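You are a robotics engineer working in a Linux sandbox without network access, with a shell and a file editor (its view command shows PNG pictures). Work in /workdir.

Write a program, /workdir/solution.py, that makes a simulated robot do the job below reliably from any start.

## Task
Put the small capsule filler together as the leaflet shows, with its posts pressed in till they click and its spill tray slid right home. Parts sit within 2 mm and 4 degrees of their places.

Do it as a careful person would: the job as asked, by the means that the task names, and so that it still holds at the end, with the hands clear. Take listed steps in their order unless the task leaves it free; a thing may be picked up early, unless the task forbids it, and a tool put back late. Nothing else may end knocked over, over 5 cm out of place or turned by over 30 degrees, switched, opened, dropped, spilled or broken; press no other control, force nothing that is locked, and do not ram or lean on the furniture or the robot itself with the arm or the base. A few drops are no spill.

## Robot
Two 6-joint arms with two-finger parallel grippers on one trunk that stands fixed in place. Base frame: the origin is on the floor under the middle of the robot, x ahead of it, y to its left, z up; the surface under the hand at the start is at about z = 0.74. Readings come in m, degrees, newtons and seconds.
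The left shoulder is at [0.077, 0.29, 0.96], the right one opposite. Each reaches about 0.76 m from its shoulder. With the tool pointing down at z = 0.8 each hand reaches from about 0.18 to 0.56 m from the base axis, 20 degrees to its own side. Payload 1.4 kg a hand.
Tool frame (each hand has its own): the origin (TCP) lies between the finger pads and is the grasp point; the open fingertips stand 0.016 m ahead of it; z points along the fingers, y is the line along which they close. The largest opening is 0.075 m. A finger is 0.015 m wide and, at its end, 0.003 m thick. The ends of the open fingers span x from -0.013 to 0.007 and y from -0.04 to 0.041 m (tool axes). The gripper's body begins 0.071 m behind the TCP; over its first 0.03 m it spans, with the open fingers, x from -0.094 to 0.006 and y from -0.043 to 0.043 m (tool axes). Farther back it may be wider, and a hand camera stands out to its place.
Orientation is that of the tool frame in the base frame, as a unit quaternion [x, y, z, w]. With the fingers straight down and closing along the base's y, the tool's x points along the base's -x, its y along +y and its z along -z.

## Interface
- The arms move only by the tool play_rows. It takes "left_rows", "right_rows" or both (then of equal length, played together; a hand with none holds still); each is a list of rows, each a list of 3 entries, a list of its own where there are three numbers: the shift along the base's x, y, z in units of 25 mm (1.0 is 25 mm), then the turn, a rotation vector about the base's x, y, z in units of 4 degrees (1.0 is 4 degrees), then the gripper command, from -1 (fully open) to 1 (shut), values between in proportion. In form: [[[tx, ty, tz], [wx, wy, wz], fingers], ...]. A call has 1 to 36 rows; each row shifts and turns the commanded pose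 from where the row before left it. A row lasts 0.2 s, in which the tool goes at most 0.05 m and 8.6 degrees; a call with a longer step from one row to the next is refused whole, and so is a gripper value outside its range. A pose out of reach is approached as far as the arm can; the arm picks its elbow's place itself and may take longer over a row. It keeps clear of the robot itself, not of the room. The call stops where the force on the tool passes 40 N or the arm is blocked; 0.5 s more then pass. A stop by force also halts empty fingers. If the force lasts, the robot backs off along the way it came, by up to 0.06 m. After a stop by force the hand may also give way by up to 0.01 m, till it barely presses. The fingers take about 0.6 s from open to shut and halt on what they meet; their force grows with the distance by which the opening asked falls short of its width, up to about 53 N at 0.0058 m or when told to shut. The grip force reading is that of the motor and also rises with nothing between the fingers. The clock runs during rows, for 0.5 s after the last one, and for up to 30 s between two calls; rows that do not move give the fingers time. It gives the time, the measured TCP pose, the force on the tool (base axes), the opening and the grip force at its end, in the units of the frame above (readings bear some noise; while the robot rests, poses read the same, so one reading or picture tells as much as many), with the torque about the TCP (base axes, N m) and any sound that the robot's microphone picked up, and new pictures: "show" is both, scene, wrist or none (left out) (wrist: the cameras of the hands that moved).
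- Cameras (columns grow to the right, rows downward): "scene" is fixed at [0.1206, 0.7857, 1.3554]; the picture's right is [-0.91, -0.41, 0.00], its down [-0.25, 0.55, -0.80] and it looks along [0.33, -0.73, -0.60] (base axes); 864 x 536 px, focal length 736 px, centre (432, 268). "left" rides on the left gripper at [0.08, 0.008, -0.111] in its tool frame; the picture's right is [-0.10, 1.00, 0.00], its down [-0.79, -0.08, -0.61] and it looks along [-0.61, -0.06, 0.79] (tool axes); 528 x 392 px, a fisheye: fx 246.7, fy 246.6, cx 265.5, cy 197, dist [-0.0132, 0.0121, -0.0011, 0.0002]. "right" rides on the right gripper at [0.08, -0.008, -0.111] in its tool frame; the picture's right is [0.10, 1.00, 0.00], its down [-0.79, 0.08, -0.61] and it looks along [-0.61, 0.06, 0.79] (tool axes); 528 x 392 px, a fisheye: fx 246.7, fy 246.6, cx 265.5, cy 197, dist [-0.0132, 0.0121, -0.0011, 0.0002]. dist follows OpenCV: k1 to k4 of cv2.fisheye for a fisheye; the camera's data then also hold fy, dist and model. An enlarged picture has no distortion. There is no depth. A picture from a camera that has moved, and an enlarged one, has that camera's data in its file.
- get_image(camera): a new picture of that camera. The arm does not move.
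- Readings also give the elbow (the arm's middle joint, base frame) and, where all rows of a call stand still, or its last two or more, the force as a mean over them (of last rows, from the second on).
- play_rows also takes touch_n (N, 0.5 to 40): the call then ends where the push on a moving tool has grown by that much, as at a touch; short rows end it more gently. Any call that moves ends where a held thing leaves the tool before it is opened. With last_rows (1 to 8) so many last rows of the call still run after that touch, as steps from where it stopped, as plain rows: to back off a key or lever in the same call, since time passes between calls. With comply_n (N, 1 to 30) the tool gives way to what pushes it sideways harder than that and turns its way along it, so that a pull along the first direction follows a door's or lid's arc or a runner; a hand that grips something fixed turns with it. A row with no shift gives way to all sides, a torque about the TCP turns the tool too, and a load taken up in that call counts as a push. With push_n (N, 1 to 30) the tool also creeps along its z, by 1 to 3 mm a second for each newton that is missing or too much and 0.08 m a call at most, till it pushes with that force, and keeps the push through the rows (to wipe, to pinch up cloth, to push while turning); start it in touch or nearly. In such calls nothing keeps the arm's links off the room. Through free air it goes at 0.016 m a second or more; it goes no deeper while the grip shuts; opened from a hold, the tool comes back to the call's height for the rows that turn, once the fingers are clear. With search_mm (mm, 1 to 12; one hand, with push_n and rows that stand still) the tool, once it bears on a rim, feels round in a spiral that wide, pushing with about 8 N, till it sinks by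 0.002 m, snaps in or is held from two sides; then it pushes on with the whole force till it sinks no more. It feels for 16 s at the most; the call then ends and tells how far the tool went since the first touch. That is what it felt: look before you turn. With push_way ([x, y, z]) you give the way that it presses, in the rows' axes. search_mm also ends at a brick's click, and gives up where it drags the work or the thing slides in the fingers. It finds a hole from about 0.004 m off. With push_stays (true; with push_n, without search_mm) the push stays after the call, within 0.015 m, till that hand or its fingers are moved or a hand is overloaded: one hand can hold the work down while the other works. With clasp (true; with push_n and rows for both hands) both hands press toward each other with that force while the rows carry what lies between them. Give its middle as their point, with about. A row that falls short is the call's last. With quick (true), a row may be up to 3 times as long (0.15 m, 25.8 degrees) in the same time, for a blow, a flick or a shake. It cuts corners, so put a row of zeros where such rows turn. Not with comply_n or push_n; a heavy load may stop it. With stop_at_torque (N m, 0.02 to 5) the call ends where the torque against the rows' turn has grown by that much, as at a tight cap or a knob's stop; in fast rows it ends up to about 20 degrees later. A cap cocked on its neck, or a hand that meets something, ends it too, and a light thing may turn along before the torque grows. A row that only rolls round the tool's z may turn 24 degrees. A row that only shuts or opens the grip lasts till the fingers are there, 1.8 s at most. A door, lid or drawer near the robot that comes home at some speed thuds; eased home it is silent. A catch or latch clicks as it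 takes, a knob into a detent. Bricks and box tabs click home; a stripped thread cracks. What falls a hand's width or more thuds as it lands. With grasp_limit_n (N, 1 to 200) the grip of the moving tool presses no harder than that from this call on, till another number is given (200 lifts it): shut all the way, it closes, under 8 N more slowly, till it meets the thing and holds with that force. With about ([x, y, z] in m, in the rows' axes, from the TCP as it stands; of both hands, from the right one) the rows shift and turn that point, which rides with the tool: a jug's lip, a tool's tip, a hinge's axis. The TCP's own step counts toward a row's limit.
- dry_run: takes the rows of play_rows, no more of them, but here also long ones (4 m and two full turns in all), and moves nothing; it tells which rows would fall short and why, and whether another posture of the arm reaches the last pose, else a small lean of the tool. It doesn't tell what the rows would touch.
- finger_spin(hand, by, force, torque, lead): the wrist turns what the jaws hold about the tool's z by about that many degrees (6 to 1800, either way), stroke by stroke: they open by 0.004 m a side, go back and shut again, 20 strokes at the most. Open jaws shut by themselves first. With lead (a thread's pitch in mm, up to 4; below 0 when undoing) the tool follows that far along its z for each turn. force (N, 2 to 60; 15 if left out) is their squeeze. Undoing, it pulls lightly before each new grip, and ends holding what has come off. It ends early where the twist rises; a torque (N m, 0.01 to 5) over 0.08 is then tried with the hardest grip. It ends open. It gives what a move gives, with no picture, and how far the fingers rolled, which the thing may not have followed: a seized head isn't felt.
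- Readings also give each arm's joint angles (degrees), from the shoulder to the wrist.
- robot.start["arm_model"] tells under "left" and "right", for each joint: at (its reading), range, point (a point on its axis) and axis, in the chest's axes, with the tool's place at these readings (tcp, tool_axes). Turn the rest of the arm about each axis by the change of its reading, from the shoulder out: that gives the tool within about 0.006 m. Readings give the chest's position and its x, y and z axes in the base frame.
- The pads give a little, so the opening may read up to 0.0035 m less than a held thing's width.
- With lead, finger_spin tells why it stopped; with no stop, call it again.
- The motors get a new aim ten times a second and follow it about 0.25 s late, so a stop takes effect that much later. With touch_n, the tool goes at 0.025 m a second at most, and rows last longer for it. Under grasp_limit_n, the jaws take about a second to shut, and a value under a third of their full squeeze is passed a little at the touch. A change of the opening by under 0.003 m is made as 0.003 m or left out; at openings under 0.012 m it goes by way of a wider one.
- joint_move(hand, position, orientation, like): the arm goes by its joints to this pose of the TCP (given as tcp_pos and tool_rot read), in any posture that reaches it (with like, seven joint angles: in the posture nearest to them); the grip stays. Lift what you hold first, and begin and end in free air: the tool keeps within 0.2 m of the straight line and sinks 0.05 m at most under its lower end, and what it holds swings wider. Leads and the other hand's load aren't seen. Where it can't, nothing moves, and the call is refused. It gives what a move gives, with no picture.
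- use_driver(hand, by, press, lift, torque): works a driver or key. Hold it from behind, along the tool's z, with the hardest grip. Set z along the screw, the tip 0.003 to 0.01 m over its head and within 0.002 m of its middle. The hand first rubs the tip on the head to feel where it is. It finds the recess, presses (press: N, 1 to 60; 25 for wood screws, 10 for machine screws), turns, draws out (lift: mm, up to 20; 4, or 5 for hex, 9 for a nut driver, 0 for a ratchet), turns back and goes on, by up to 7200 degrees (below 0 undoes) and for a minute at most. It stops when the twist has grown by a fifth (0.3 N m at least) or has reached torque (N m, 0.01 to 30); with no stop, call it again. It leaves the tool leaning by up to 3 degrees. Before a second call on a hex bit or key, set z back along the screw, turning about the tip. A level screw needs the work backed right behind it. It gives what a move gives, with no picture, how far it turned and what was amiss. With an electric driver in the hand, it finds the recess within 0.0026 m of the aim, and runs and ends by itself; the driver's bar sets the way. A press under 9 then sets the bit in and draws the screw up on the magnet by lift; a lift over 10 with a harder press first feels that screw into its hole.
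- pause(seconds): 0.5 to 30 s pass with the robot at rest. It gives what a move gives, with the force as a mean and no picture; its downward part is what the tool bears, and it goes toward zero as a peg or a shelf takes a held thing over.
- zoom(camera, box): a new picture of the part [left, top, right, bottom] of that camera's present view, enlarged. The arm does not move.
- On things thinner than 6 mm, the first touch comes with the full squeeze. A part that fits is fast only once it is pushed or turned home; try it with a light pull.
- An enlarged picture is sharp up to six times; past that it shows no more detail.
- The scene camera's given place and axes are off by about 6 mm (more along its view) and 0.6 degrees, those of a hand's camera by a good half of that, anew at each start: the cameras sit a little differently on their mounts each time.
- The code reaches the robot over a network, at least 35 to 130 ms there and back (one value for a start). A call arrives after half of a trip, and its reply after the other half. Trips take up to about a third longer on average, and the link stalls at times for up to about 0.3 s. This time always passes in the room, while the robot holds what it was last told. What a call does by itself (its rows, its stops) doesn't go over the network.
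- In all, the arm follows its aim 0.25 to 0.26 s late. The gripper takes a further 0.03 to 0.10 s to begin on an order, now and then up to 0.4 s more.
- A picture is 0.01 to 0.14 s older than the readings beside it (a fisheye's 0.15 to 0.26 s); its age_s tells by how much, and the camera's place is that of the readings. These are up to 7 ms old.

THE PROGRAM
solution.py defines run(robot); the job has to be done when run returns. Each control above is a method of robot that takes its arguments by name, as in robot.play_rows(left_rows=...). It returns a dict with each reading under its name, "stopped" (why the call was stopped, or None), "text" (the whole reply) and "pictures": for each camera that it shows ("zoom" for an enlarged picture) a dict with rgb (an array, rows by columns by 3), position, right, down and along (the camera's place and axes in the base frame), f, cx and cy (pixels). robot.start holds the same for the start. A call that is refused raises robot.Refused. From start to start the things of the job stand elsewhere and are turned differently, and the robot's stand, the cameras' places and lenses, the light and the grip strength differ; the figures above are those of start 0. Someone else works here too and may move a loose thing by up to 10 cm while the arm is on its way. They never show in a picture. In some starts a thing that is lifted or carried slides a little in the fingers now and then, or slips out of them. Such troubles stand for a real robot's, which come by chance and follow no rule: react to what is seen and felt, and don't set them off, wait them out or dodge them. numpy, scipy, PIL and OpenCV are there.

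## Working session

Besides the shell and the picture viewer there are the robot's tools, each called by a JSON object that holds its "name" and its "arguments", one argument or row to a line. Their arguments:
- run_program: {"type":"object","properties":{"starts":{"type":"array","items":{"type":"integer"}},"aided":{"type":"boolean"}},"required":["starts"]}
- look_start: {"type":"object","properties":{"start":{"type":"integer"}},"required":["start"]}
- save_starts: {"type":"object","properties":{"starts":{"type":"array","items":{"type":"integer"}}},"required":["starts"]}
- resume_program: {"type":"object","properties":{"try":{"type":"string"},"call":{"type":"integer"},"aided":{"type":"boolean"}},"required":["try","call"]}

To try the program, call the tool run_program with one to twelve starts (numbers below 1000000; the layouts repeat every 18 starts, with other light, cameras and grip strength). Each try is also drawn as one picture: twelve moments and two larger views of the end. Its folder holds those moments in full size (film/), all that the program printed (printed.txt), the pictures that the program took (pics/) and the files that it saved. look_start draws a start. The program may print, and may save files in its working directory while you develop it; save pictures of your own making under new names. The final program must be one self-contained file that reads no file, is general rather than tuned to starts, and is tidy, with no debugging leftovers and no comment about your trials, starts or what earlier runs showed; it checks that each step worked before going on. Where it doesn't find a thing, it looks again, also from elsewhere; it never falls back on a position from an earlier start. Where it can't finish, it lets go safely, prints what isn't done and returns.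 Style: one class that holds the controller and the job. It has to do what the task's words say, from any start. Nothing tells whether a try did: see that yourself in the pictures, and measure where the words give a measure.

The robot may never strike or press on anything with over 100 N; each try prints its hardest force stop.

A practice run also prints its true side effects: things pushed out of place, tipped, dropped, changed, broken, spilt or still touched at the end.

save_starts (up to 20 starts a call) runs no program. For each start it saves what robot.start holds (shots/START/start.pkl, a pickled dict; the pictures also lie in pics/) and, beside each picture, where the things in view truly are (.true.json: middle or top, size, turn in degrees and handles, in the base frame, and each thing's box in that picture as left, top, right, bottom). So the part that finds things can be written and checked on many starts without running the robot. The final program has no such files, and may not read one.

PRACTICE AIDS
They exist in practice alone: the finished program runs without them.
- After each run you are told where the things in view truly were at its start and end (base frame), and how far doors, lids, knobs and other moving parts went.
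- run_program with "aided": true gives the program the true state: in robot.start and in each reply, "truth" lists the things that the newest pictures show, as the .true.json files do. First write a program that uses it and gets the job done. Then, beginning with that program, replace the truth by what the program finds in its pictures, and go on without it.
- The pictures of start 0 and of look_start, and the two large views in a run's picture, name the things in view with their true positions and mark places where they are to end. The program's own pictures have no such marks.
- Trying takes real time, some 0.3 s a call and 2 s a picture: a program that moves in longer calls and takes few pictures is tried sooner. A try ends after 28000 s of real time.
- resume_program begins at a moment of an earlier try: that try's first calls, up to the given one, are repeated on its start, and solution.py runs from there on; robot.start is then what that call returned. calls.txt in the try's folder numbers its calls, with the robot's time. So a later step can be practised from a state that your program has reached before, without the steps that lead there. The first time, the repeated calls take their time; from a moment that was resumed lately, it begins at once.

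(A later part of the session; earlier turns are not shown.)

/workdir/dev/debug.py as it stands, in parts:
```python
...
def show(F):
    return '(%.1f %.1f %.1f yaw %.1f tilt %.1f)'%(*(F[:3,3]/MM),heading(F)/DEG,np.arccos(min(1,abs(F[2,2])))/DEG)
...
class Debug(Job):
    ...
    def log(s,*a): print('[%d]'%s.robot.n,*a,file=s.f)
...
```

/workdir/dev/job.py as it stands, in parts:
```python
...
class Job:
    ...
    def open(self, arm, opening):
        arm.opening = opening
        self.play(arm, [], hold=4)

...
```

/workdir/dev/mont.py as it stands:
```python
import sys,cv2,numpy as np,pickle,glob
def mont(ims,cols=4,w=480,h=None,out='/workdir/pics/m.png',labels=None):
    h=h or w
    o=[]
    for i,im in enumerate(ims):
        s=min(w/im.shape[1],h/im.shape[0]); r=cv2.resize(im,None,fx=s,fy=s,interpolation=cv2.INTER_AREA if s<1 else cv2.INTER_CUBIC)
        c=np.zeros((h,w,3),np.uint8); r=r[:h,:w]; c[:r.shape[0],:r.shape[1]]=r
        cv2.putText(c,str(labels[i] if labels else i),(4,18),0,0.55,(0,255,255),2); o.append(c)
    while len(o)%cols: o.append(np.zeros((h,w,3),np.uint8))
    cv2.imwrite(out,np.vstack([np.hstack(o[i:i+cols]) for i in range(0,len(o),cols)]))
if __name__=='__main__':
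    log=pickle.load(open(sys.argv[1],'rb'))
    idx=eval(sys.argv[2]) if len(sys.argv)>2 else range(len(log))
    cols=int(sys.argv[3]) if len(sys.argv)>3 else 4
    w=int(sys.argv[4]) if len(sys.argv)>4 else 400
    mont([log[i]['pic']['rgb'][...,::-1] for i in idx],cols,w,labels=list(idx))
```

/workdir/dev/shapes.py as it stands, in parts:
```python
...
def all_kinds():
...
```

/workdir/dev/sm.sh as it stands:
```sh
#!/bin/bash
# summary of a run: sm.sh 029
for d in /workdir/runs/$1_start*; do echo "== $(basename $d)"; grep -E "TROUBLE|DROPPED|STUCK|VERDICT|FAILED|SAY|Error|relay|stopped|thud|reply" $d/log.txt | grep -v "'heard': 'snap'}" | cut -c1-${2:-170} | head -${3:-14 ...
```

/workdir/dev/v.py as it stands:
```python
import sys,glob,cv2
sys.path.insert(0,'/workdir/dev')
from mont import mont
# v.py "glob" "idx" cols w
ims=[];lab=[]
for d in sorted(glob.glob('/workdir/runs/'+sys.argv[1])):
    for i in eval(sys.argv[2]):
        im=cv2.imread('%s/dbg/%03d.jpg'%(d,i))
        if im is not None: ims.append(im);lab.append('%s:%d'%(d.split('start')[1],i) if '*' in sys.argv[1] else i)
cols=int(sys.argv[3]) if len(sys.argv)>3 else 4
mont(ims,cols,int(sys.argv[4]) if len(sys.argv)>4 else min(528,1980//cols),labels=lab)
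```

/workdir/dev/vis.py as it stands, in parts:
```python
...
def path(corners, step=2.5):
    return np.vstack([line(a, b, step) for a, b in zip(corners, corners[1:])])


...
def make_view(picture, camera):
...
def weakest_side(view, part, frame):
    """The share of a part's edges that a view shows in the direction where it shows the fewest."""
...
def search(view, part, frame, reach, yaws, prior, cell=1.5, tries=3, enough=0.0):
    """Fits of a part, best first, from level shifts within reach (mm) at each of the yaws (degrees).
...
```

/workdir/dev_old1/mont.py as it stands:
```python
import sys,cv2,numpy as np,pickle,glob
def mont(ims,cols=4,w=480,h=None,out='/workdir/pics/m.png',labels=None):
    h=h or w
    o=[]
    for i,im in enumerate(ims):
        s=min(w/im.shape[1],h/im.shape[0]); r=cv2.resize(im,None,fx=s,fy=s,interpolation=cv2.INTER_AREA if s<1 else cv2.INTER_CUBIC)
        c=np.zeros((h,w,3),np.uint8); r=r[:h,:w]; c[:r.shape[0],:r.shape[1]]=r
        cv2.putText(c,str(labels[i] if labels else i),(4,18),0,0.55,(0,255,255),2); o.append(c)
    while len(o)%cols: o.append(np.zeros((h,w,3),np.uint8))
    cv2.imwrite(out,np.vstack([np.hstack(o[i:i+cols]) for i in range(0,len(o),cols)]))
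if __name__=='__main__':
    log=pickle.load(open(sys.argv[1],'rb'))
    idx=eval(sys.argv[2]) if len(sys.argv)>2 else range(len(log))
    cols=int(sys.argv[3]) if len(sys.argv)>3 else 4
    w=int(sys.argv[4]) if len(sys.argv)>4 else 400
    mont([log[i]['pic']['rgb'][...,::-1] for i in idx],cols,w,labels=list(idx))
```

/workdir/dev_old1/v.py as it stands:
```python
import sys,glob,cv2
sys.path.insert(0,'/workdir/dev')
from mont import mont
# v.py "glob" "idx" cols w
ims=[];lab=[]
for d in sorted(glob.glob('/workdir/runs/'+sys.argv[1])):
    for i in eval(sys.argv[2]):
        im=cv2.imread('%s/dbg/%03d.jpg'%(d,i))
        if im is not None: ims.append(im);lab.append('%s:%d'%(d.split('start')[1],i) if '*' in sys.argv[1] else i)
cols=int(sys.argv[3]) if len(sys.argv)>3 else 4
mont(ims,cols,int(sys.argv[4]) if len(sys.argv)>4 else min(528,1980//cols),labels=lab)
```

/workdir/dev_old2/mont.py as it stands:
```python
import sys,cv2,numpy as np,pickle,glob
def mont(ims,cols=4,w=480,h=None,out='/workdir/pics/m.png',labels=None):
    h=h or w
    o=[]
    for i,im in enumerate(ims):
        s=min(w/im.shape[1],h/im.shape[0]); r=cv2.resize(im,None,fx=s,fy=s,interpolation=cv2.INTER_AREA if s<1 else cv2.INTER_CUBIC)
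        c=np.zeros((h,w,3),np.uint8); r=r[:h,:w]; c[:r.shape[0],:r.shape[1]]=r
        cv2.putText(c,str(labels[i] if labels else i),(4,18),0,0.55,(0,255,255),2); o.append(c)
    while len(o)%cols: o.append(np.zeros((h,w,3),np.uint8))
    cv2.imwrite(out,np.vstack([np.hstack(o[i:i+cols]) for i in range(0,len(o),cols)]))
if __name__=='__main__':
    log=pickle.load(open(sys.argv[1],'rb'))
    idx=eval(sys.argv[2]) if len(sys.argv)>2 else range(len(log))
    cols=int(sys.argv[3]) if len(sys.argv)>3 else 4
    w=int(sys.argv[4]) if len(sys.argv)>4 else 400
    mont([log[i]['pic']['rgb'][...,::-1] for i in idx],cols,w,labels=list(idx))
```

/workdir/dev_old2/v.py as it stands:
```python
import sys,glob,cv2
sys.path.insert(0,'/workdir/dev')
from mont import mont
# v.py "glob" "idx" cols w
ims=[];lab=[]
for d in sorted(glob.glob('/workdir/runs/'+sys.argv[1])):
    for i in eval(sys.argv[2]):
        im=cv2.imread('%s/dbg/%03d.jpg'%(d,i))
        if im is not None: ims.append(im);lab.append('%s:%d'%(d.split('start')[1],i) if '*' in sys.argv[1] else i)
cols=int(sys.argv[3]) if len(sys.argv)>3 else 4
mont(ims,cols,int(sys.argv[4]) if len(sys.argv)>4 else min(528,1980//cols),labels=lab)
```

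```bash
cd /workdir; dev/sm.sh 039 220; for s in 47 53; do echo == $s; grep -n -E "spacer" runs/039_start$s/log.txt | cut -c1-150 | head -70; done
```

```text
== 039_start42
[88] reply {'stopped': 'stopped in row 15 (right hand): the held thing left the tool; the commanded pose is now the measured one', 'stopped in row 15 (right hand)': 'the held thing left the tool; the commanded pose is no
[88] TROUBLE the right arm stopped: stopped in row 15 (right hand): the held thing left the tool; the commanded pose is now the measured one
[535] VERDICT GOOD n=13 worst=1.5 [] cpu 96 real 519 sim 896
== 039_start47
[464] VERDICT GOOD n=13 worst=1.0 [] cpu 84 real 470 sim 823
== 039_start53
[509] VERDICT GOOD n=13 worst=1.4 [] cpu 91 real 515 sim 874
== 47
34:[51] #22 spacer 0.79 0.79 0.77 0.77 0.43 (300.1 355.7 743.1 yaw 0.0 tilt 0.3) 83 f440 x-42..574 y-187..525
35:[51] #23 lying spacer 0.57 0.55 0.40 0.37 0.36 (328.3 380.4 759.1 yaw -33.6 tilt 90.0) 117 f440 x-42..574 y-187..525
37:[53] #25 spacer 0.81 0.43 0.40 0.40 0.34 (335.2 364.4 744.2 yaw 0.0 tilt 0.3) 82 f437 x-38..570 y-174..524
38:[53] #26 lying spacer 0.36 0.35 0.35 0.34 0.28 (431.7 343.4 752.6 yaw -127.2 tilt 89.8) 110 f437 x-38..570 y-174..524
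40:[55] #28 spacer 0.40 0.40 0.35 0.31 0.27 (512.1 181.6 752.4 yaw 1.6 tilt 6.1) 83 f445 x-40..572 y-180..527
41:[55] #29 lying spacer 0.57 0.57 0.55 0.54 0.54 (505.9 190.4 765.6 yaw -100.9 tilt 85.9) 109 f445 x-40..572 y-180..527
43:[57] #31 spacer 0.85 0.46 0.38 0.29 0.28 (256.6 143.1 743.6 yaw 0.0 tilt 0.1) 83 f438 x-40..571 y-176..525
44:[57] #32 lying spacer 0.52 0.51 0.45 0.43 0.41 (224.1 260.7 750.8 yaw -176.9 tilt 89.5) 79 f438 x-40..571 y-176..525
249:[233] grip spacer 1.65 -90 13
250:[235] #106 spacer 0.90 0.89 0.89 (256.6 147.1 743.7 yaw 0.0 tilt 0.4) 83 f1744 x4..526 y13..520
251:[237] #107 spacer 0.87 0.87 0.87 (256.9 147.2 743.7 yaw 0.1 tilt 0.5) 83 f1969 x56..477 y50..492
256:[243] #108 held spacer 0.71 (252.7 146.8 770.8 yaw -37.2 tilt 1.5) 50 f1846 x0..530 y17..516
259:[245] #109 held spacer 0.73 (281.0 -57.6 832.6 yaw -43.8 tilt 1.0) 50 f1853 x0..528 y17..516
262:[248] #111 held spacer 0.74 (281.0 -58.5 819.4 yaw -43.9 tilt 0.6) 51 f1853 x0..528 y16..517
271:[254] #113 held spacer 0.76 (281.8 -56.7 806.3 yaw -43.9 tilt 0.3) 51 f1853 x0..527 y16..518
276:[260] #116 set spacer 0.69 (281.7 -56.6 760.0 yaw -133.8 tilt 0.5) 47 f1363 x149..384 y1..529
280:[262] #117 spacer 0.29 0.28 0.27 0.27 (511.0 184.8 743.6 yaw -0.2 tilt 0.1) 82 f914 x6..522 y6..528
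281:[262] #118 lying spacer 0.66 0.34 0.32 0.31 (504.6 186.0 745.8 yaw -11.1 tilt 89.8) 110 f914 x6..522 y6..528
282:[262] grip lying spacer 4.02 0 42
283:[264] #119 lying spacer 0.71 0.71 0.71 (522.6 181.6 744.6 yaw -11.0 tilt 89.8) 107 f1572 x2..529 y69..467
284:[266] #120 lying spacer 0.74 0.74 0.74 (522.4 181.2 744.0 yaw -10.8 tilt 89.7) 107 f1969 x35..499 y81..452
290:[272] #121 held lying spacer 0.57 (522.6 180.6 767.3 yaw -3.4 tilt 89.6) 45 f1774 x5..531 y84..456
293:[274] #122 held lying spacer 0.66 (362.9 34.6 829.2 yaw 76.4 tilt 1.7) 45 f1747 x6..525 y2..527
296:[277] #124 held lying spacer 0.73 (368.1 29.3 814.5 yaw 75.5 tilt 0.7) 45 f1747 x7..527 y2..528
306:[284] #126 held lying spacer 0.73 (368.5 31.4 802.4 yaw 75.8 tilt 0.6) 45 f1747 x6..526 y2..528
312:[292] #129 set spacer 0.72 (367.0 31.5 758.4 yaw -133.9 tilt 1.0) 51 f1969 x90..439 y51..484
316:[292] grip spacer 1.84 -90 13
317:[294] #130 spacer 0.88 0.88 0.88 (298.8 357.5 743.1 yaw 0.2 tilt 0.5) 83 f1793 x5..533 y6..528
318:[296] #131 spacer 0.85 0.85 0.85 (298.7 357.4 743.1 yaw 0.2 tilt 0.8) 83 f1969 x49..482 y41..497
324:[302] #132 held spacer 0.70 (298.4 356.5 769.0 yaw 12.8 tilt 0.7) 56 f1874 x0..530 y14..522
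327:[304] #133 held spacer 0.72 (304.1 -80.4 833.0 yaw -44.2 tilt 1.1) 56 f1874 x1..529 y16..514
330:[307] #135 held spacer 0.75 (303.3 -81.1 819.4 yaw -44.0 tilt 0.6) 56 f1874 x1..528 y15..516
339:[313] #137 held spacer 0.73 (305.0 -79.4 807.7 yaw -43.6 tilt 0.7) 56 f1874 x1..529 y16..515
344:[319] #140 set spacer 0.69 (304.6 -79.4 760.9 yaw -133.5 tilt 0.6) 47 f1301 x152..380 y5..527
348:[319] grip spacer 1.51 -90 13
349:[321] #141 spacer 0.89 0.89 0.88 (334.3 368.7 742.8 yaw 0.1 tilt 0.6) 83 f1800 x3..529 y6..527
350:[323] #142 spacer 0.86 0.86 0.86 (334.3 368.7 742.6 yaw 0.1 tilt 0.7) 83 f1969 x53..482 y38..492
355:[328] #143 held spacer 0.68 (335.0 366.8 772.0 yaw 13.4 tilt 1.2) 51 f1839 x5..529 y16..519
358:[330] #144 held spacer 0.72 (392.1 11.5 833.2 yaw -43.5 tilt 0.7) 50 f1846 x4..533 y19..521
361:[333] #146 held spacer 0.68 (391.4 8.7 818.0 yaw -44.0 tilt 0.1) 50 f1819 x3..527 y16..518
371:[340] #148 held spacer 0.67 (389.3 9.5 802.9 yaw -44.1 tilt 0.2) 49 f1819 x2..527 y16..518
376:[346] #151 set spacer 0.72 (389.8 10.3 759.1 yaw -133.8 tilt 0.4) 53 f1341 x148..383 y5..527
== 53
34:[51] #22 spacer 0.77 0.77 0.40 0.30 0.30 (457.0 426.7 743.5 yaw -0.0 tilt 0.2) 83 f435 x-43..578 y-197..524
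35:[51] #23 lying spacer 0.60 0.59 0.50 0.43 0.42 (456.2 433.7 750.9 yaw 103.6 tilt 89.8) 110 f435 x-43..578 y-197..524
37:[53] #25 spacer 0.80 0.39 0.38 0.33 0.21 (460.6 424.8 744.2 yaw 0.0 tilt 0.3) 82 f438 x-57..587 y-234..509
38:[53] #26 lying spacer 0.51 0.51 0.51 0.39 0.32 (526.1 486.1 750.0 yaw -93.8 tilt 89.9) 110 f438 x-57..587 y-234..509
40:[55] #28 spacer 0.60 0.60 0.44 0.40 0.37 (608.4 183.4 742.8 yaw -0.1 tilt 0.2) 83 f435 x-51..584 y-213..512
41:[55] #29 lying spacer 0.54 0.54 0.54 0.40 0.33 (532.5 171.7 748.7 yaw 127.9 tilt 89.9) 110 f435 x-51..584 y-213..512
43:[57] #31 spacer 0.23 0.20 0.16 0.14 0.08 (417.8 180.6 744.6 yaw 0.0 tilt 0.1) 83 f437 x-37..569 y-166..525
44:[57] #32 lying spacer 0.32 0.32 0.32 0.32 0.31 (447.7 184.1 752.1 yaw -81.7 tilt 90.0) 109 f437 x-37..569 y-166..525
263:[253] #110 spacer 0.32 0.25 0.24 0.22 (535.1 177.9 753.6 yaw 0.3 tilt 3.7) 83 f922 x2..529 y14..522
264:[253] #111 lying spacer 0.75 0.75 0.37 0.18 (534.3 180.1 748.1 yaw -27.5 tilt 89.9) 109 f922 x2..529 y14..522
265:[253] grip lying spacer 8.47 0 42
266:[255] #112 lying spacer 0.69 0.69 0.68 (547.3 172.6 746.3 yaw -28.0 tilt 89.9) 107 f1519 x0..529 y66..471
267:[257] #113 lying spacer 0.67 0.67 0.67 (546.0 170.4 745.0 yaw -28.3 tilt 89.8) 107 f1969 x32..504 y77..455
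272:[265] #114 held lying spacer 0.62 (553.0 171.8 773.4 yaw -162.5 tilt 89.5) 77 f1708 x5..532 y76..457
275:[267] #115 held lying spacer 0.69 (372.3 -0.0 835.9 yaw -155.6 tilt 0.4) 77 f1649 x10..527 y2..531
278:[270] #117 held lying spacer 0.72 (368.3 4.8 816.5 yaw -155.9 tilt 1.2) 77 f1649 x9..528 y1..530
288:[277] #119 held lying spacer 0.72 (368.2 3.5 805.8 yaw -155.9 tilt 0.8) 77 f1649 x8..528 y0..529
293:[283] #122 set spacer 0.64 (369.2 3.3 758.9 yaw -125.2 tilt 0.6) 52 f1969 x84..442 y34..500
297:[283] grip spacer 2.22 -30 32
298:[285] #123 spacer 0.73 0.72 0.24 (608.9 193.2 739.7 yaw -0.0 tilt 0.1) 83 f1679 x2..533 y36..498
299:[285] grip spacer 3.12 0 32
300:[287] #124 spacer 0.68 0.68 0.68 (608.7 189.9 740.7 yaw -0.1 tilt 0.2) 83 f1630 x5..530 y35..500
301:[289] #125 spacer 0.60 0.60 0.60 (608.2 189.8 739.4 yaw -0.1 tilt 0.2) 83 f1969 x41..493 y52..482
307:[295] #126 held spacer 0.71 (607.5 193.2 760.7 yaw -12.4 tilt 0.4) 48 f1793 x4..527 y45..486
311:[297] #127 held spacer 0.55 (437.2 107.4 831.1 yaw -35.0 tilt 0.8) 48 f1850 x1..532 y44..491
314:[300] #129 held spacer 0.59 (438.6 102.2 812.1 yaw -35.8 tilt 0.3) 48 f1850 x0..530 y42..487
317:[303] #131 held spacer 0.59 (439.0 102.6 811.4 yaw -35.8 tilt 0.2) 48 f1850 x0..530 y43..487
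320:[306] #133 held spacer 0.60 (438.3 103.9 812.0 yaw -36.0 tilt 0.5) 48 f1850 x1..531 y41..487
333:[316] #135 held spacer 0.58 (438.9 103.0 800.9 yaw -36.0 tilt 0.4) 48 f1850 x0..530 y42..487
338:[322] #138 set spacer 0.61 (440.5 103.4 756.7 yaw -125.8 tilt 0.5) 53 f1132 x161..368 y5..528
342:[322] grip spacer 1.21 30 13
343:[324] #139 spacer 0.87 0.87 0.36 (454.4 431.8 745.6 yaw 0.1 tilt 0.5) 83 f1708 x5..528 y7..526
344:[326] #140 spacer 0.84 0.84 0.84 (453.9 431.7 745.6 yaw 0.1 tilt 0.7) 83 f1969 x49..487 y37..503
348:[331] #141 held spacer 0.75 (455.1 430.8 770.5 yaw 18.6 tilt 0.8) 52 f1816 x3..532 y17..518
352:[333] #142 held spacer 0.65 (394.3 -12.1 832.0 yaw -35.6 tilt 0.1) 53 f1787 x6..531 y18..520
355:[336] #144 held spacer 0.67 (391.6 -18.2 816.1 yaw -35.8 tilt 0.4) 53 f1787 x6..532 y17..521
366:[344] #146 held spacer 0.67 (394.4 -15.4 803.5 yaw -35.6 tilt 0.6) 50 f1787 x6..532 y16..522
371:[350] #149 set spacer 0.52 (394.7 -16.2 759.2 yaw -125.4 tilt 0.4) 53 f1327 x148..385 y6..531
375:[352] #150 spacer 0.27 0.15 0.11 0.05 (513.7 469.1 753.5 yaw -2.0 tilt 4.3) 82 f876 x9..519 y5..529
376:[352] #151 lying spacer 0.52 0.52 0.52 0.52 (523.6 495.3 749.1 yaw -87.6 tilt 89.6) 109 f876 x9..519 y5..529
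377:[352] grip lying spacer 4.62 0 30
378:[354] #152 lying spacer 0.68 0.67 0.67 (523.1 491.3 749.6 yaw -89.8 tilt 89.3) 107 f1636 x3..527 y42..491
379:[356] #153 lying spacer 0.63 0.63 0.63 (522.5 491.4 748.6 yaw -90.1 tilt 89.2) 107 f1969 x43..493 y61..472
384:[361] #154 held lying spacer 0.63 (524.4 492.7 773.5 yaw -108.2 tilt 89.2) 46 f1768 x0..532 y56..479
387:[363] #155 held lying spacer 0.71 (470.5 85.5 834.7 yaw 84.4 tilt 1.0) 43 f1720 x11..525 y2..532
390:[366] #157 held lying spacer 0.70 (464.8 82.8 816.1 yaw 84.0 tilt 0.6) 43 f1720 x12..526 y3..532
401:[374] #159 held lying spacer 0.72 (467.9 85.4 802.7 yaw 84.2 tilt 0.5) 43 f1720 x12..526 y4..532
406:[380] #162 set spacer 0.76 (466.4 85.3 759.0 yaw -125.6 tilt 0.3) 52 f1950 x103..427 y5..530
```

```bash
cd /workdir; python3 dev/v.py "039_start53" "[26,29,151,152,111,123]" 3; sed -n 60,100p runs/039_start42/log.txt | cut -c1-200
```

```text
[76] adjusted [1. 2. 3. 1. 1. 2. 2. 2. 2. 3. 3. 2. 2. 1. 5. 1. 2. 3. 2.] [ 0.17 -0.13  1.18 -3.22  1.2   3.46] [-7.67 -4.42  3.53]
[78] #42 base 0.61 0.61 0.61 0.61 0.46 (437.2 -153.6 740.2 yaw -65.6 tilt 0.3) 532 f289 x3..529 y111..418
[78] adjusted [1. 3. 3. 1. 1. 2. 2. 2. 2. 3. 3. 2. 2. 1. 5. 1. 2. 3. 2. 1.] [ 0.14 -0.14  1.17 -3.22  1.14  3.34] [-7.67 -4.45  3.44]
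[78] saved survey
[78] cpu 24 real 80 sim 151
[78] base goal (437.4 -153.7 740.0 yaw -65.5 tilt 0.0) (348.6 -78.6 740.0 yaw -142.7 tilt 0.0)
[78] grip base 0.0 180 8
[80] #43 base 0.60 0.60 0.60 (439.2 -155.6 739.8 yaw -65.4 tilt 0.8) 507 f426 x45..480 y4..530
[82] #44 base 0.54 0.54 0.54 (438.9 -155.3 739.6 yaw -65.4 tilt 0.8) 494 f451 x43..482 y4..531
[83] hook [-3.08 -1.75  7.45  0.05  0.04 -0.09]
[84] hooked [ 0.91  0.32  7.3  -0.31  0.78 -0.01]
[85] down [ 0.94  0.49  1.87 -0.29  0.75 -0.05]
[86] gap 71.2 71
[88] reply {'stopped': 'stopped in row 15 (right hand): the held thing left the tool; the commanded pose is now the measured one', 'stopped in row 15 (right hand)': 'the held thing left the tool; the 
[88] TROUBLE the right arm stopped: stopped in row 15 (right hand): the held thing left the tool; the commanded pose is now the measured one
[91] #45 base 0.64 0.64 0.64 0.50 0.50 (377.7 -100.9 738.9 yaw -120.8 tilt 0.7) 517 f409 x-90..614 y-324..504
[94] #46 base 0.53 0.53 0.53 0.47 0.47 (376.3 -100.5 739.4 yaw -120.9 tilt 0.6) 523 f386 x-44..579 y-126..474
[94] adjusted [1. 3. 3. 1. 1. 2. 2. 2. 2. 3. 3. 2. 2. 1. 5. 1. 2. 3. 2. 1. 2.] [0.06 1.09 0.17 0.6  0.37 6.42] [5.53 4.46 2.5 ]
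[94] base goal (376.3 -100.4 740.0 yaw -120.9 tilt 0.0) (348.6 -78.6 740.0 yaw -142.6 tilt 0.0)
[94] grip base 0.0 180 8
[97] #47 base 0.56 0.56 0.56 (376.1 -98.4 741.3 yaw -120.5 tilt 0.6) 507 f424 x48..476 y5..529
[99] #48 base 0.54 0.54 0.54 (375.5 -98.3 741.2 yaw -120.4 tilt 0.7) 490 f451 x46..483 y5..530
[100] hook [-3.86  1.26  7.1  -0.09 -0.19  0.02]
[101] hooked [ 2.5  -1.92  5.99  0.02  0.29  0.26]
[102] down [ 1.12 -2.65  0.83 -0.24  0.09  0.07]
[103] gap 71.4 71
[110] #49 base 0.67 0.67 0.67 0.67 0.50 (347.2 -79.0 739.4 yaw -143.1 tilt 0.7) 518 f405 x-86..609 y-304..503
[112] #50 base 0.57 0.57 0.56 0.45 0.29 (347.4 -78.5 740.8 yaw -143.1 tilt 1.0) 496 f459 x-55..585 y-284..529
[112] adjusted [1. 2. 3. 1. 1. 2. 2. 2. 2. 3. 3. 2. 2. 1. 5. 1. 2. 3. 2. 2. 2. 2.] [ 0.19 -0.09  1.11 -3.15  1.22  3.4 ] [-7.61 -4.51  3.34]
[112] base goal (347.4 -78.6 740.0 yaw -143.2 tilt 0.0) (348.6 -78.6 740.0 yaw -142.7 tilt 0.0)
[112] saved step0
[112] cpu 29 real 112 sim 225
[112] grip spill tray 1.46 0 16
[115] #51 spill tray 0.76 0.76 0.74 (283.6 134.9 743.4 yaw -128.2 tilt 1.1) 442 f632 x0..527 y47..485
[117] #52 spill tray 0.74 0.74 0.74 (284.1 135.7 743.1 yaw -128.1 tilt 1.0) 423 f666 x0..527 y52..478
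[118] trim 0 [-6.08 -2.06]
[119] trim 1 [-2.38  0.53]
[120] trim 2 [-0.54  0.57]
[121] at grip [-1.76  0.38 -0.32 -0.61  0.47  1.24]
[122] gap 10.9 12
[124] #53 held spill tray 0.74 (286.8 137.8 771.0 yaw -125.9 tilt 0.8) 384 f564 x-1..526 y66..467
```

View /workdir/pics/m.png

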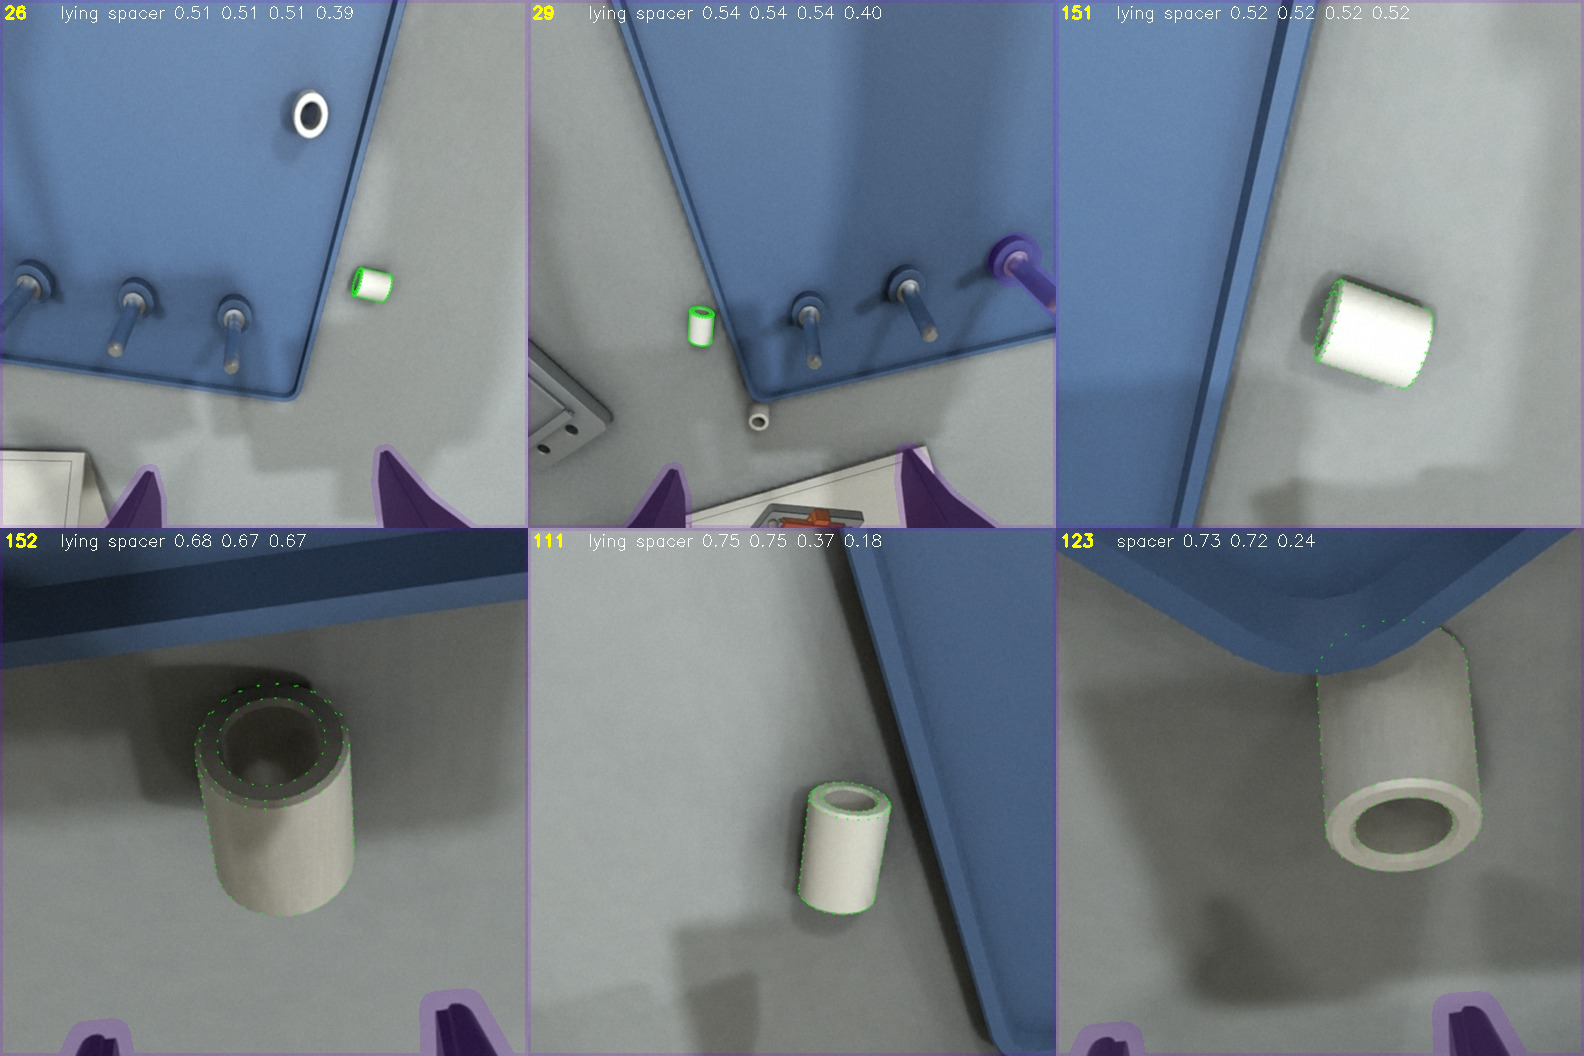

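```bash
cd /workdir; grep -hE "#[0-9]+ lying spacer" runs/03[4-9]_start*/log.txt | awk '{f=$0; sub(/.* f/,"",f); split(f,a," "); k=(a[1]<600)?"far":(a[1]<1300)?"close":"hover"; print k, $5}' | sort | awk '{b=int($2*20)/20; c[$1" "b]++} END{for(k in c) print k,c[k]}' | sort | awk '{printf "%s:%s ", $1" "$2,$3} END{print ""}'; grep -HE "#[0-9]+ lying spacer" runs/03[6-9]_start*/log.txt | awk '{f=$0; sub(/.* f/,"",f); split(f,a," "); if(a[1]>600 && $5>0.40 && $5<0.6) print}' | cut -c1-150 | head -50; grep -n "trace" dev/job.py | cut -c1-150
```

```text
close 0:1 close 0.05:1 close 0.1:3 close 0.2:3 close 0.3:10 close 0.35:7 close 0.4:6 close 0.45:2 close 0.5:1 close 0.55:7 close 0.6:3 close 0.65:1 close 0.7:2 close 0.75:2 far 0.05:2 far 0.1:4 far 0.15:13 far 0.2:15 far 0.25:16 far 0.3:14 far 0.35:22 far 0.4:18 far 0.45:30 far 0.5:27 far 0.55:19 far 0.6:5 hover 0.1:4 hover 0.15:1 hover 0.2:2 hover 0.25:1 hover 0.4:1 hover 0.6:1 hover 0.65:4 hover 0.7:9 
runs/037_start35/log.txt:[337] #145 lying spacer 0.55 0.54 0.54 0.53 (524.3 494.6 750.5 yaw -87.0 tilt 89.7) 109 f931 x6..525 y6..531
runs/039_start53/log.txt:[352] #151 lying spacer 0.52 0.52 0.52 0.52 (523.6 495.3 749.1 yaw -87.6 tilt 89.6) 109 f876 x9..519 y5..529
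112:            self.trace("trim", attempt, (wanted * np.linalg.norm(levers, axis=0) / MM)[3:5])
186:        self.trace("zoom", view, points)
226:        self.trace("fits", sort.name, view, sort.shape, fits)
365:        self.trace("adjusted", np.array(errors).round(), arm.offsets / DEG, arm.shift / MM)
379:        self.trace("fits", "fingers", *sights[0], [fit])
489:            self.trace("grip", thing.kind.name, price, grip.heading, grip.lean)
512:        self.trace("at grip", difference(self.tool(arm), tool) / UNITS)
517:        self.trace("gap", arm.gap, grip.width)
586:        self.trace("TROUBLE", str(trouble))
622:            self.trace("base goal", base.frame, goal)
643:        self.trace("hook", difference(self.tool(arm), tool) / UNITS)
645:        self.trace("hooked", difference(self.tool(arm), tool) / UNITS)
647:        self.trace("down", difference(self.tool(arm), tool) / UNITS)
662:            self.trace("relay", price, prices)
703:                self.trace("pry", beyond)
721:            self.trace("slid?", fit.score, slid.score, np.linalg.solve(mapping, difference(slid.frame, frame)) / UNITS)
724:        self.trace("fits", "held " + held.kind.name, view, held.shape, [fit])
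725:        self.trace("in hand", np.linalg.solve(mapping, difference(fit.frame, frame)) / UNITS, arm.gap)
745:        self.trace("fits", "assembly", views[0], base.shape, [fit])
784:            self.trace("bring", price)
804:        self.trace("lined up", entry, self.offset(arm, seat))
806:        self.trace("dipped", entry, self.offset(arm, seat))
810:        self.trace("lowered", height, self.offset(arm, seat))
832:            self.trace("STUCK", self.offset(arm, seat))
849:            self.trace("fed", self.offset(arm, seat))
864:            self.trace("pressed", force, self.offset(arm, seat), self.clicked)
883:            self.trace("slid", self.offset(arm, seat))
905:            self.trace("fits", "set " + step.name, view, sort.shape, [fit])
908:                self.trace("lies", step.offset)
1010:        self.trace("save", "survey")
1017:                self.trace("save", "step%d" % [each is step for each in self.steps].index(True))
1043:    def trace(self, *details):
1047:        self.trace("SAY", *words) if words[0] == "And:" else None
```

```bash
cd /workdir; grep -HE "#[0-9]+ lying spacer" runs/03[4-5]_start*/log.txt | awk '{f=$0; sub(/.* f/,"",f); split(f,a," "); if(a[1]>600 && $5>0.38 && $5<0.62) print}' | cut -c1-130 | head -50; sed -n 210,230p dev/job.py
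```

```text
runs/034_start7/log.txt:[289] #130 lying spacer 0.45 0.45 0.44 0.28 (299.2 107.5 772.9 yaw -172.0 tilt 85.3) 109 f900 x18..513 y4.
runs/034_start7/log.txt:[392] #190 lying spacer 0.59 0.58 0.56 0.47 (454.9 -396.8 763.8 yaw 85.4 tilt 89.9) 96 f897 x25..509 y7..5
runs/034_start7/log.txt:[410] #207 lying spacer 0.40 0.39 0.20 0.18 (390.1 -482.6 759.8 yaw 86.6 tilt 80.9) 109 f890 x21..510 y9..
runs/034_start7/log.txt:[412] #209 lying spacer 0.55 0.52 0.52 0.23 (417.2 -472.7 761.6 yaw 108.2 tilt 84.1) 109 f883 x22..511 y8.
runs/034_start7/log.txt:[416] #212 lying spacer 0.56 0.52 0.35 0.27 (417.8 -471.3 771.1 yaw 108.4 tilt 83.2) 108 f899 x16..512 y3.
runs/034_start7/log.txt:[424] #219 lying spacer 0.47 0.44 0.43 0.30 (395.1 -485.9 770.8 yaw 86.5 tilt 86.6) 94 f878 x23..507 y7..5
runs/034_start7/log.txt:[430] #225 lying spacer 0.55 0.55 0.38 0.17 (417.3 -489.4 761.4 yaw 86.8 tilt 82.0) 109 f876 x22..510 y4..
runs/034_start7/log.txt:[434] #228 lying spacer 0.40 0.39 0.34 0.33 (397.6 -486.0 772.9 yaw 86.7 tilt 87.6) 109 f891 x19..513 y6..
runs/034_start7/log.txt:[440] #234 lying spacer 0.56 0.55 0.28 0.25 (416.4 -471.1 773.3 yaw 108.5 tilt 83.2) 109 f886 x19..514 y7.
runs/034_start7/log.txt:[444] #237 lying spacer 0.55 0.37 0.35 0.28 (406.9 -473.7 777.0 yaw 108.2 tilt 82.6) 109 f904 x17..514 y3.
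runs/034_start7/log.txt:[464] #256 lying spacer 0.43 0.42 0.42 0.33 (366.1 -133.4 770.7 yaw -55.9 tilt 89.8) 109 f1106 x23..510 y4
runs/034_start7/log.txt:[516] #306 lying spacer 0.40 0.35 0.33 0.32 (293.2 -178.2 764.9 yaw -56.8 tilt 89.6) 108 f904 x23..508 y8.
runs/034_start7/log.txt:[537] #321 lying spacer 0.42 0.09 0.07 (319.5 -204.0 777.5 yaw -63.4 tilt 87.2) 29 f1652 x3..529 y33..499
runs/034_start7/log.txt:[540] #323 lying spacer 0.44 0.42 0.40 0.34 (299.2 -172.3 766.4 yaw -54.7 tilt 89.3) 97 f878 x24..506 y5..
runs/034_start7/log.txt:[607] #381 lying spacer 0.43 0.27 0.26 0.21 (360.6 -51.5 776.2 yaw 124.7 tilt 81.7) 95 f919 x19..513 y3..5
        try:
            self.travel(arm, self.view_pose(arm, centre, *outlook))
        except Trouble as trouble:
            self.recover(trouble)

    def fits(self, arm, view, sort, frame, reach, yaws, cell, tries=4, share=1.0):
        """The fits of a sort of thing in a view that reach a share of the score that proves it, best first."""
        known = sum(sighting.arm is arm for sighting in self.sightings)
        prior = spread(8, 2.5, sort.slack, 5) if known > 5 else spread(10, 6, 2.5, 4) if known > 2 else spread(12, 10, 5, 5)
        enough = sort.good + 0.12 if self.last_seen and sort.name not in ("base", "racked post", "post") else 0
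        needed = sort.good * share * max(0.75, 1 - 0.06 * self.misses)
        if sort.name == "lying post":
            found = streaks(view, carry(frame, size_of(sort.shape)[0]), reach, tries)
            fits = [self.fit_streak(view, sort, score, place, yaw) for score, place, yaw in found if score > needed]
        else:
            fits = search(view, sort.shape, frame, reach, yaws if sort.period else [0], prior, cell, tries, enough)
        self.trace("fits", sort.name, view, sort.shape, fits)
        return [fit for fit in fits if fit.score > needed and (sort.part != "spacer" or weakest_side(view, sort.shape, fit.frame) > 0.7 * needed)]

    def fit_streak(self, view, sort, score, place, yaw):
        """A lying post mirrors what is round it. So its streak of light finds it, its edges tell which end is which,
```

```bash
cd /workdir/dev; cat > t24.py <<'E'
from debug import *
import glob,re
K=all_kinds()
def load(p):
    d=pickle.load(open(p,'rb'))
    v=make_view(dict(rgb=d['rgb'],f=d['f'],cx=d['centre'][0]+.5,cy=d['centre'][1]+.5),d['camera'])
    v.clear=np.unpackbits(d['clear'])[:v.clear.size].reshape(v.clear.shape)
    return v,d
if __name__=='__main__':
  for lg in sorted(glob.glob('/workdir/runs/03[4-9]_start*/log.txt')):
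    for l in open(lg):
        m=re.search(r'#(\d+) lying spacer ([\d.]+).* f(\d+) x',l)
        if m and float(m[2])>0.42 and (int(m[3])>600 or '039' in lg or 'start35' in lg):
            p=lg[:-7]+'dbg/%03d.pkl'%int(m[1])
            if not os.path.exists(p): continue
            v,d=load(p)
            print(lg.split('/')[3],m[1],m[2],'f',m[3],'weak %.2f'%weakest_side(v,K['lying spacer'].shape,d['frame']),show(d['frame']))
E
python3 t24.py
```

```text
034_start7 130 0.45 f 900 weak 0.12 (299.2 107.5 772.9 yaw -172.0 tilt 85.3)
034_start7 190 0.59 f 897 weak 0.01 (454.9 -396.8 763.8 yaw 85.4 tilt 89.9)
034_start7 209 0.55 f 883 weak 0.07 (417.2 -472.7 761.6 yaw 108.2 tilt 84.1)
034_start7 212 0.56 f 899 weak 0.07 (417.8 -471.3 771.1 yaw 108.4 tilt 83.2)
034_start7 219 0.47 f 878 weak 0.07 (395.1 -485.9 770.8 yaw 86.5 tilt 86.6)
034_start7 225 0.55 f 876 weak 0.03 (417.3 -489.4 761.4 yaw 86.8 tilt 82.0)
034_start7 234 0.56 f 886 weak 0.08 (416.4 -471.1 773.3 yaw 108.5 tilt 83.2)
034_start7 237 0.55 f 904 weak 0.08 (406.9 -473.7 777.0 yaw 108.2 tilt 82.6)
034_start7 256 0.43 f 1106 weak 0.03 (366.1 -133.4 770.7 yaw -55.9 tilt 89.8)
034_start7 308 0.63 f 887 weak 0.28 (394.0 -109.0 777.2 yaw -57.3 tilt 87.0)
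034_start7 317 0.63 f 892 weak 0.26 (303.6 -171.5 776.7 yaw -56.9 tilt 87.3)
034_start7 320 0.63 f 874 weak 0.14 (297.4 -174.8 778.0 yaw -56.7 tilt 87.3)
034_start7 323 0.44 f 878 weak 0.16 (299.2 -172.3 766.4 yaw -54.7 tilt 89.3)
034_start7 381 0.43 f 919 weak 0.09 (360.6 -51.5 776.2 yaw 124.7 tilt 81.7)
037_start27 152 0.70 f 932 weak 0.67 (549.7 216.5 744.9 yaw 13.7 tilt 89.7)
037_start27 153 0.72 f 1688 weak 0.58 (567.5 219.2 744.8 yaw 14.5 tilt 89.7)
037_start27 154 0.71 f 1969 weak 0.54 (566.4 218.2 744.3 yaw 9.2 tilt 89.6)
037_start35 23 0.59 f 438 weak 0.28 (457.7 434.5 750.5 yaw 94.8 tilt 89.9)
037_start35 26 0.55 f 433 weak 0.57 (525.4 486.8 749.5 yaw -100.0 tilt 89.6)
037_start35 29 0.59 f 437 weak 0.60 (531.8 171.9 749.2 yaw 151.5 tilt 89.8)
037_start35 32 0.45 f 445 weak 0.07 (422.6 187.9 762.8 yaw 88.7 tilt 80.8)
037_start35 109 0.75 f 915 weak 0.71 (534.2 178.9 747.8 yaw -27.8 tilt 89.8)
037_start35 110 0.73 f 1597 weak 0.62 (546.8 171.9 746.3 yaw -28.2 tilt 89.8)
037_start35 111 0.73 f 1969 weak 0.62 (546.3 170.7 744.9 yaw -28.0 tilt 89.7)
037_start35 145 0.55 f 931 weak 0.46 (524.3 494.6 750.5 yaw -87.0 tilt 89.7)
037_start35 146 0.72 f 1646 weak 0.62 (523.9 491.0 749.6 yaw -91.3 tilt 89.3)
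037_start35 147 0.68 f 1969 weak 0.55 (523.2 490.8 748.5 yaw -91.5 tilt 89.2)
037_start45 152 0.70 f 888 weak 0.64 (567.8 219.7 744.4 yaw 13.5 tilt 89.8)
037_start45 153 0.71 f 1581 weak 0.59 (567.5 219.1 744.9 yaw 12.7 tilt 89.8)
037_start45 154 0.74 f 1969 weak 0.54 (566.2 216.4 743.9 yaw 11.3 tilt 89.7)
039_start42 23 0.45 f 445 weak 0.45 (353.1 194.0 749.3 yaw -38.2 tilt 89.9)
039_start42 29 0.48 f 440 weak 0.22 (463.0 44.5 752.6 yaw -134.5 tilt 90.0)
039_start42 32 0.58 f 442 weak 0.07 (239.2 122.6 751.0 yaw -179.8 tilt 89.8)
039_start47 23 0.57 f 440 weak 0.34 (328.3 380.4 759.1 yaw -33.6 tilt 90.0)
039_start47 29 0.57 f 445 weak 0.30 (505.9 190.4 765.6 yaw -100.9 tilt 85.9)
039_start47 32 0.52 f 438 weak 0.08 (224.1 260.7 750.8 yaw -176.9 tilt 89.5)
039_start47 118 0.66 f 914 weak 0.61 (504.6 186.0 745.8 yaw -11.1 tilt 89.8)
039_start47 119 0.71 f 1572 weak 0.62 (522.6 181.6 744.6 yaw -11.0 tilt 89.8)
039_start47 120 0.74 f 1969 weak 0.62 (522.4 181.2 744.0 yaw -10.8 tilt 89.7)
039_start53 23 0.60 f 435 weak 0.27 (456.2 433.7 750.9 yaw 103.6 tilt 89.8)
039_start53 26 0.51 f 438 weak 0.52 (526.1 486.1 750.0 yaw -93.8 tilt 89.9)
039_start53 29 0.54 f 435 weak 0.55 (532.5 171.7 748.7 yaw 127.9 tilt 89.9)
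039_start53 111 0.75 f 922 weak 0.72 (534.3 180.1 748.1 yaw -27.5 tilt 89.9)
039_start53 112 0.69 f 1519 weak 0.57 (547.3 172.6 746.3 yaw -28.0 tilt 89.9)
039_start53 113 0.67 f 1969 weak 0.54 (546.0 170.4 745.0 yaw -28.3 tilt 89.8)
039_start53 151 0.52 f 876 weak 0.45 (523.6 495.3 749.1 yaw -87.6 tilt 89.6)
039_start53 152 0.68 f 1636 weak 0.55 (523.1 491.3 749.6 yaw -89.8 tilt 89.3)
039_start53 153 0.63 f 1969 weak 0.48 (522.5 491.4 748.6 yaw -90.1 tilt 89.2)
```

```bash
cd /workdir; python3 dev/v.py "039_start47" "[29,118]" 2 800
```

```text
(no output)
```

View /workdir/pics/m.png

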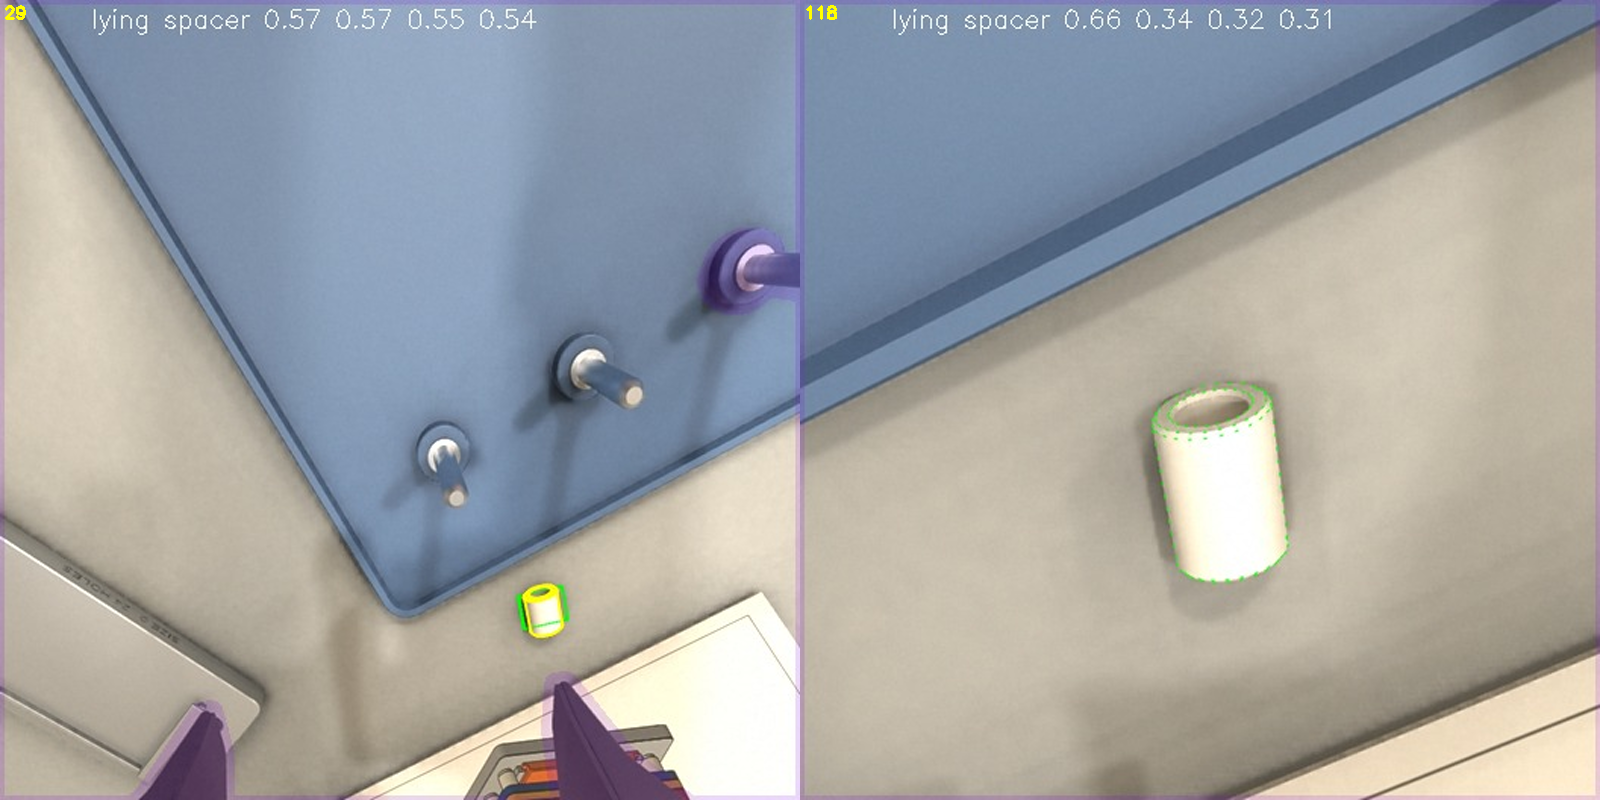

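```bash
cd /workdir; ls runs/038_start47/pics | wc -l; ls runs/038_start47/pics | head -8; grep -n zoom runs/038_start47/calls.txt | sed -n 95,175p | awk '{printf "%s | ", $0} END{print ""}' | cut -c1-3000
```

```text
460
000_left.json
000_left.png
000_right.json
000_right.png
000_scene.json
000_scene.png
005_zoom.json
005_zoom.png
227:227 407.7 s zoom | 229:229 416.0 s zoom | 230:230 416.7 s zoom | 232:232 419.6 s zoom | 233:233 419.8 s zoom | 240:240 433.4 s zoom | 241:241 433.5 s zoom | 245:245 441.2 s zoom | 246:246 441.8 s zoom | 248:248 447.5 s zoom | 250:250 449.4 s zoom | 257:257 461.7 s zoom | 259:259 466.5 s zoom | 260:260 466.7 s zoom | 262:262 469.5 s zoom | 263:263 469.6 s zoom | 267:267 475.6 s zoom | 268:268 475.7 s zoom | 272:272 482.0 s zoom | 273:273 482.7 s zoom | 275:275 487.3 s zoom | 277:277 493.0 s zoom | 279:279 494.9 s zoom | 284:284 503.1 s zoom | 286:286 509.7 s zoom | 287:287 509.9 s zoom | 289:289 513.1 s zoom | 290:290 513.3 s zoom | 293:293 516.6 s zoom | 294:294 516.7 s zoom | 298:298 525.6 s zoom | 299:299 526.3 s zoom | 301:301 533.9 s zoom | 303:303 535.8 s zoom | 308:308 543.2 s zoom | 310:310 551.3 s zoom | 311:311 552.1 s zoom | 313:313 555.6 s zoom | 314:314 555.8 s zoom | 320:320 566.4 s zoom | 321:321 566.5 s zoom | 325:325 573.0 s zoom | 326:326 573.8 s zoom | 328:328 575.8 s zoom | 329:329 576.6 s zoom | 331:331 581.4 s zoom | 333:333 583.9 s zoom | 335:335 587.0 s zoom | 337:337 590.2 s zoom | 339:339 594.0 s zoom | 341:341 598.1 s zoom | 343:343 601.3 s zoom | 345:345 604.4 s zoom | 347:347 609.1 s zoom | 349:349 612.3 s zoom | 351:351 616.2 s zoom | 353:353 619.2 s zoom | 355:355 624.1 s zoom | 357:357 627.3 s zoom | 359:359 633.6 s zoom | 362:362 643.7 s zoom | 364:364 647.2 s zoom | 366:366 652.0 s zoom | 368:368 655.4 s zoom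 | 370:370 658.8 s zoom | 372:372 663.8 s zoom | 374:374 667.6 s zoom | 376:376 671.6 s zoom | 378:378 674.8 s zoom | 381:381 681.5 s zoom | 383:383 683.9 s zoom | 385:385 687.1 s zoom | 387:387 690.4 s zoom | 389:389 693.6 s zoom | 391:391 697.9 s zoom | 393:393 699.7 s zoom | 398:398 707.7 s zoom | 400:400 714.0 s zoom | 401:401 714.1 s zoom | 403:403 717.3 s zoom | 404:404 717.5 s zoom | 
```

```bash
cd /workdir; python3 - <<'E'
import sys,glob,cv2
sys.path.insert(0,'dev')
from mont import mont
ims=[];lab=[]
for n in [55,331,333,335,337,339,341,343,345,347,381,383,385,387,389]:
    im=cv2.imread('runs/038_start47/pics/%03d_zoom.png'%n)
    if im is not None: ims.append(im);lab.append(n)
mont(ims,5,380,labels=lab)
E
```

```text
[ WARN:0@0.018] global loadsave.cpp:275 findDecoder imread_('runs/038_start47/pics/055_zoom.png'): can't open/read file: check file path/integrity
[ WARN:0@0.032] global loadsave.cpp:275 findDecoder imread_('runs/038_start47/pics/333_zoom.png'): can't open/read file: check file path/integrity
[ WARN:0@0.046] global loadsave.cpp:275 findDecoder imread_('runs/038_start47/pics/337_zoom.png'): can't open/read file: check file path/integrity
[ WARN:0@0.059] global loadsave.cpp:275 findDecoder imread_('runs/038_start47/pics/341_zoom.png'): can't open/read file: check file path/integrity
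[ WARN:0@0.059] global loadsave.cpp:275 findDecoder imread_('runs/038_start47/pics/343_zoom.png'): can't open/read file: check file path/integrity
[ WARN:0@0.059] global loadsave.cpp:275 findDecoder imread_('runs/038_start47/pics/345_zoom.png'): can't open/read file: check file path/integrity
[ WARN:0@0.059] global loadsave.cpp:275 findDecoder imread_('runs/038_start47/pics/347_zoom.png'): can't open/read file: check file path/integrity
[ WARN:0@0.059] global loadsave.cpp:275 findDecoder imread_('runs/038_start47/pics/381_zoom.png'): can't open/read file: check file path/integrity
[ WARN:0@0.059] global loadsave.cpp:275 findDecoder imread_('runs/038_start47/pics/383_zoom.png'): can't open/read file: check file path/integrity
```

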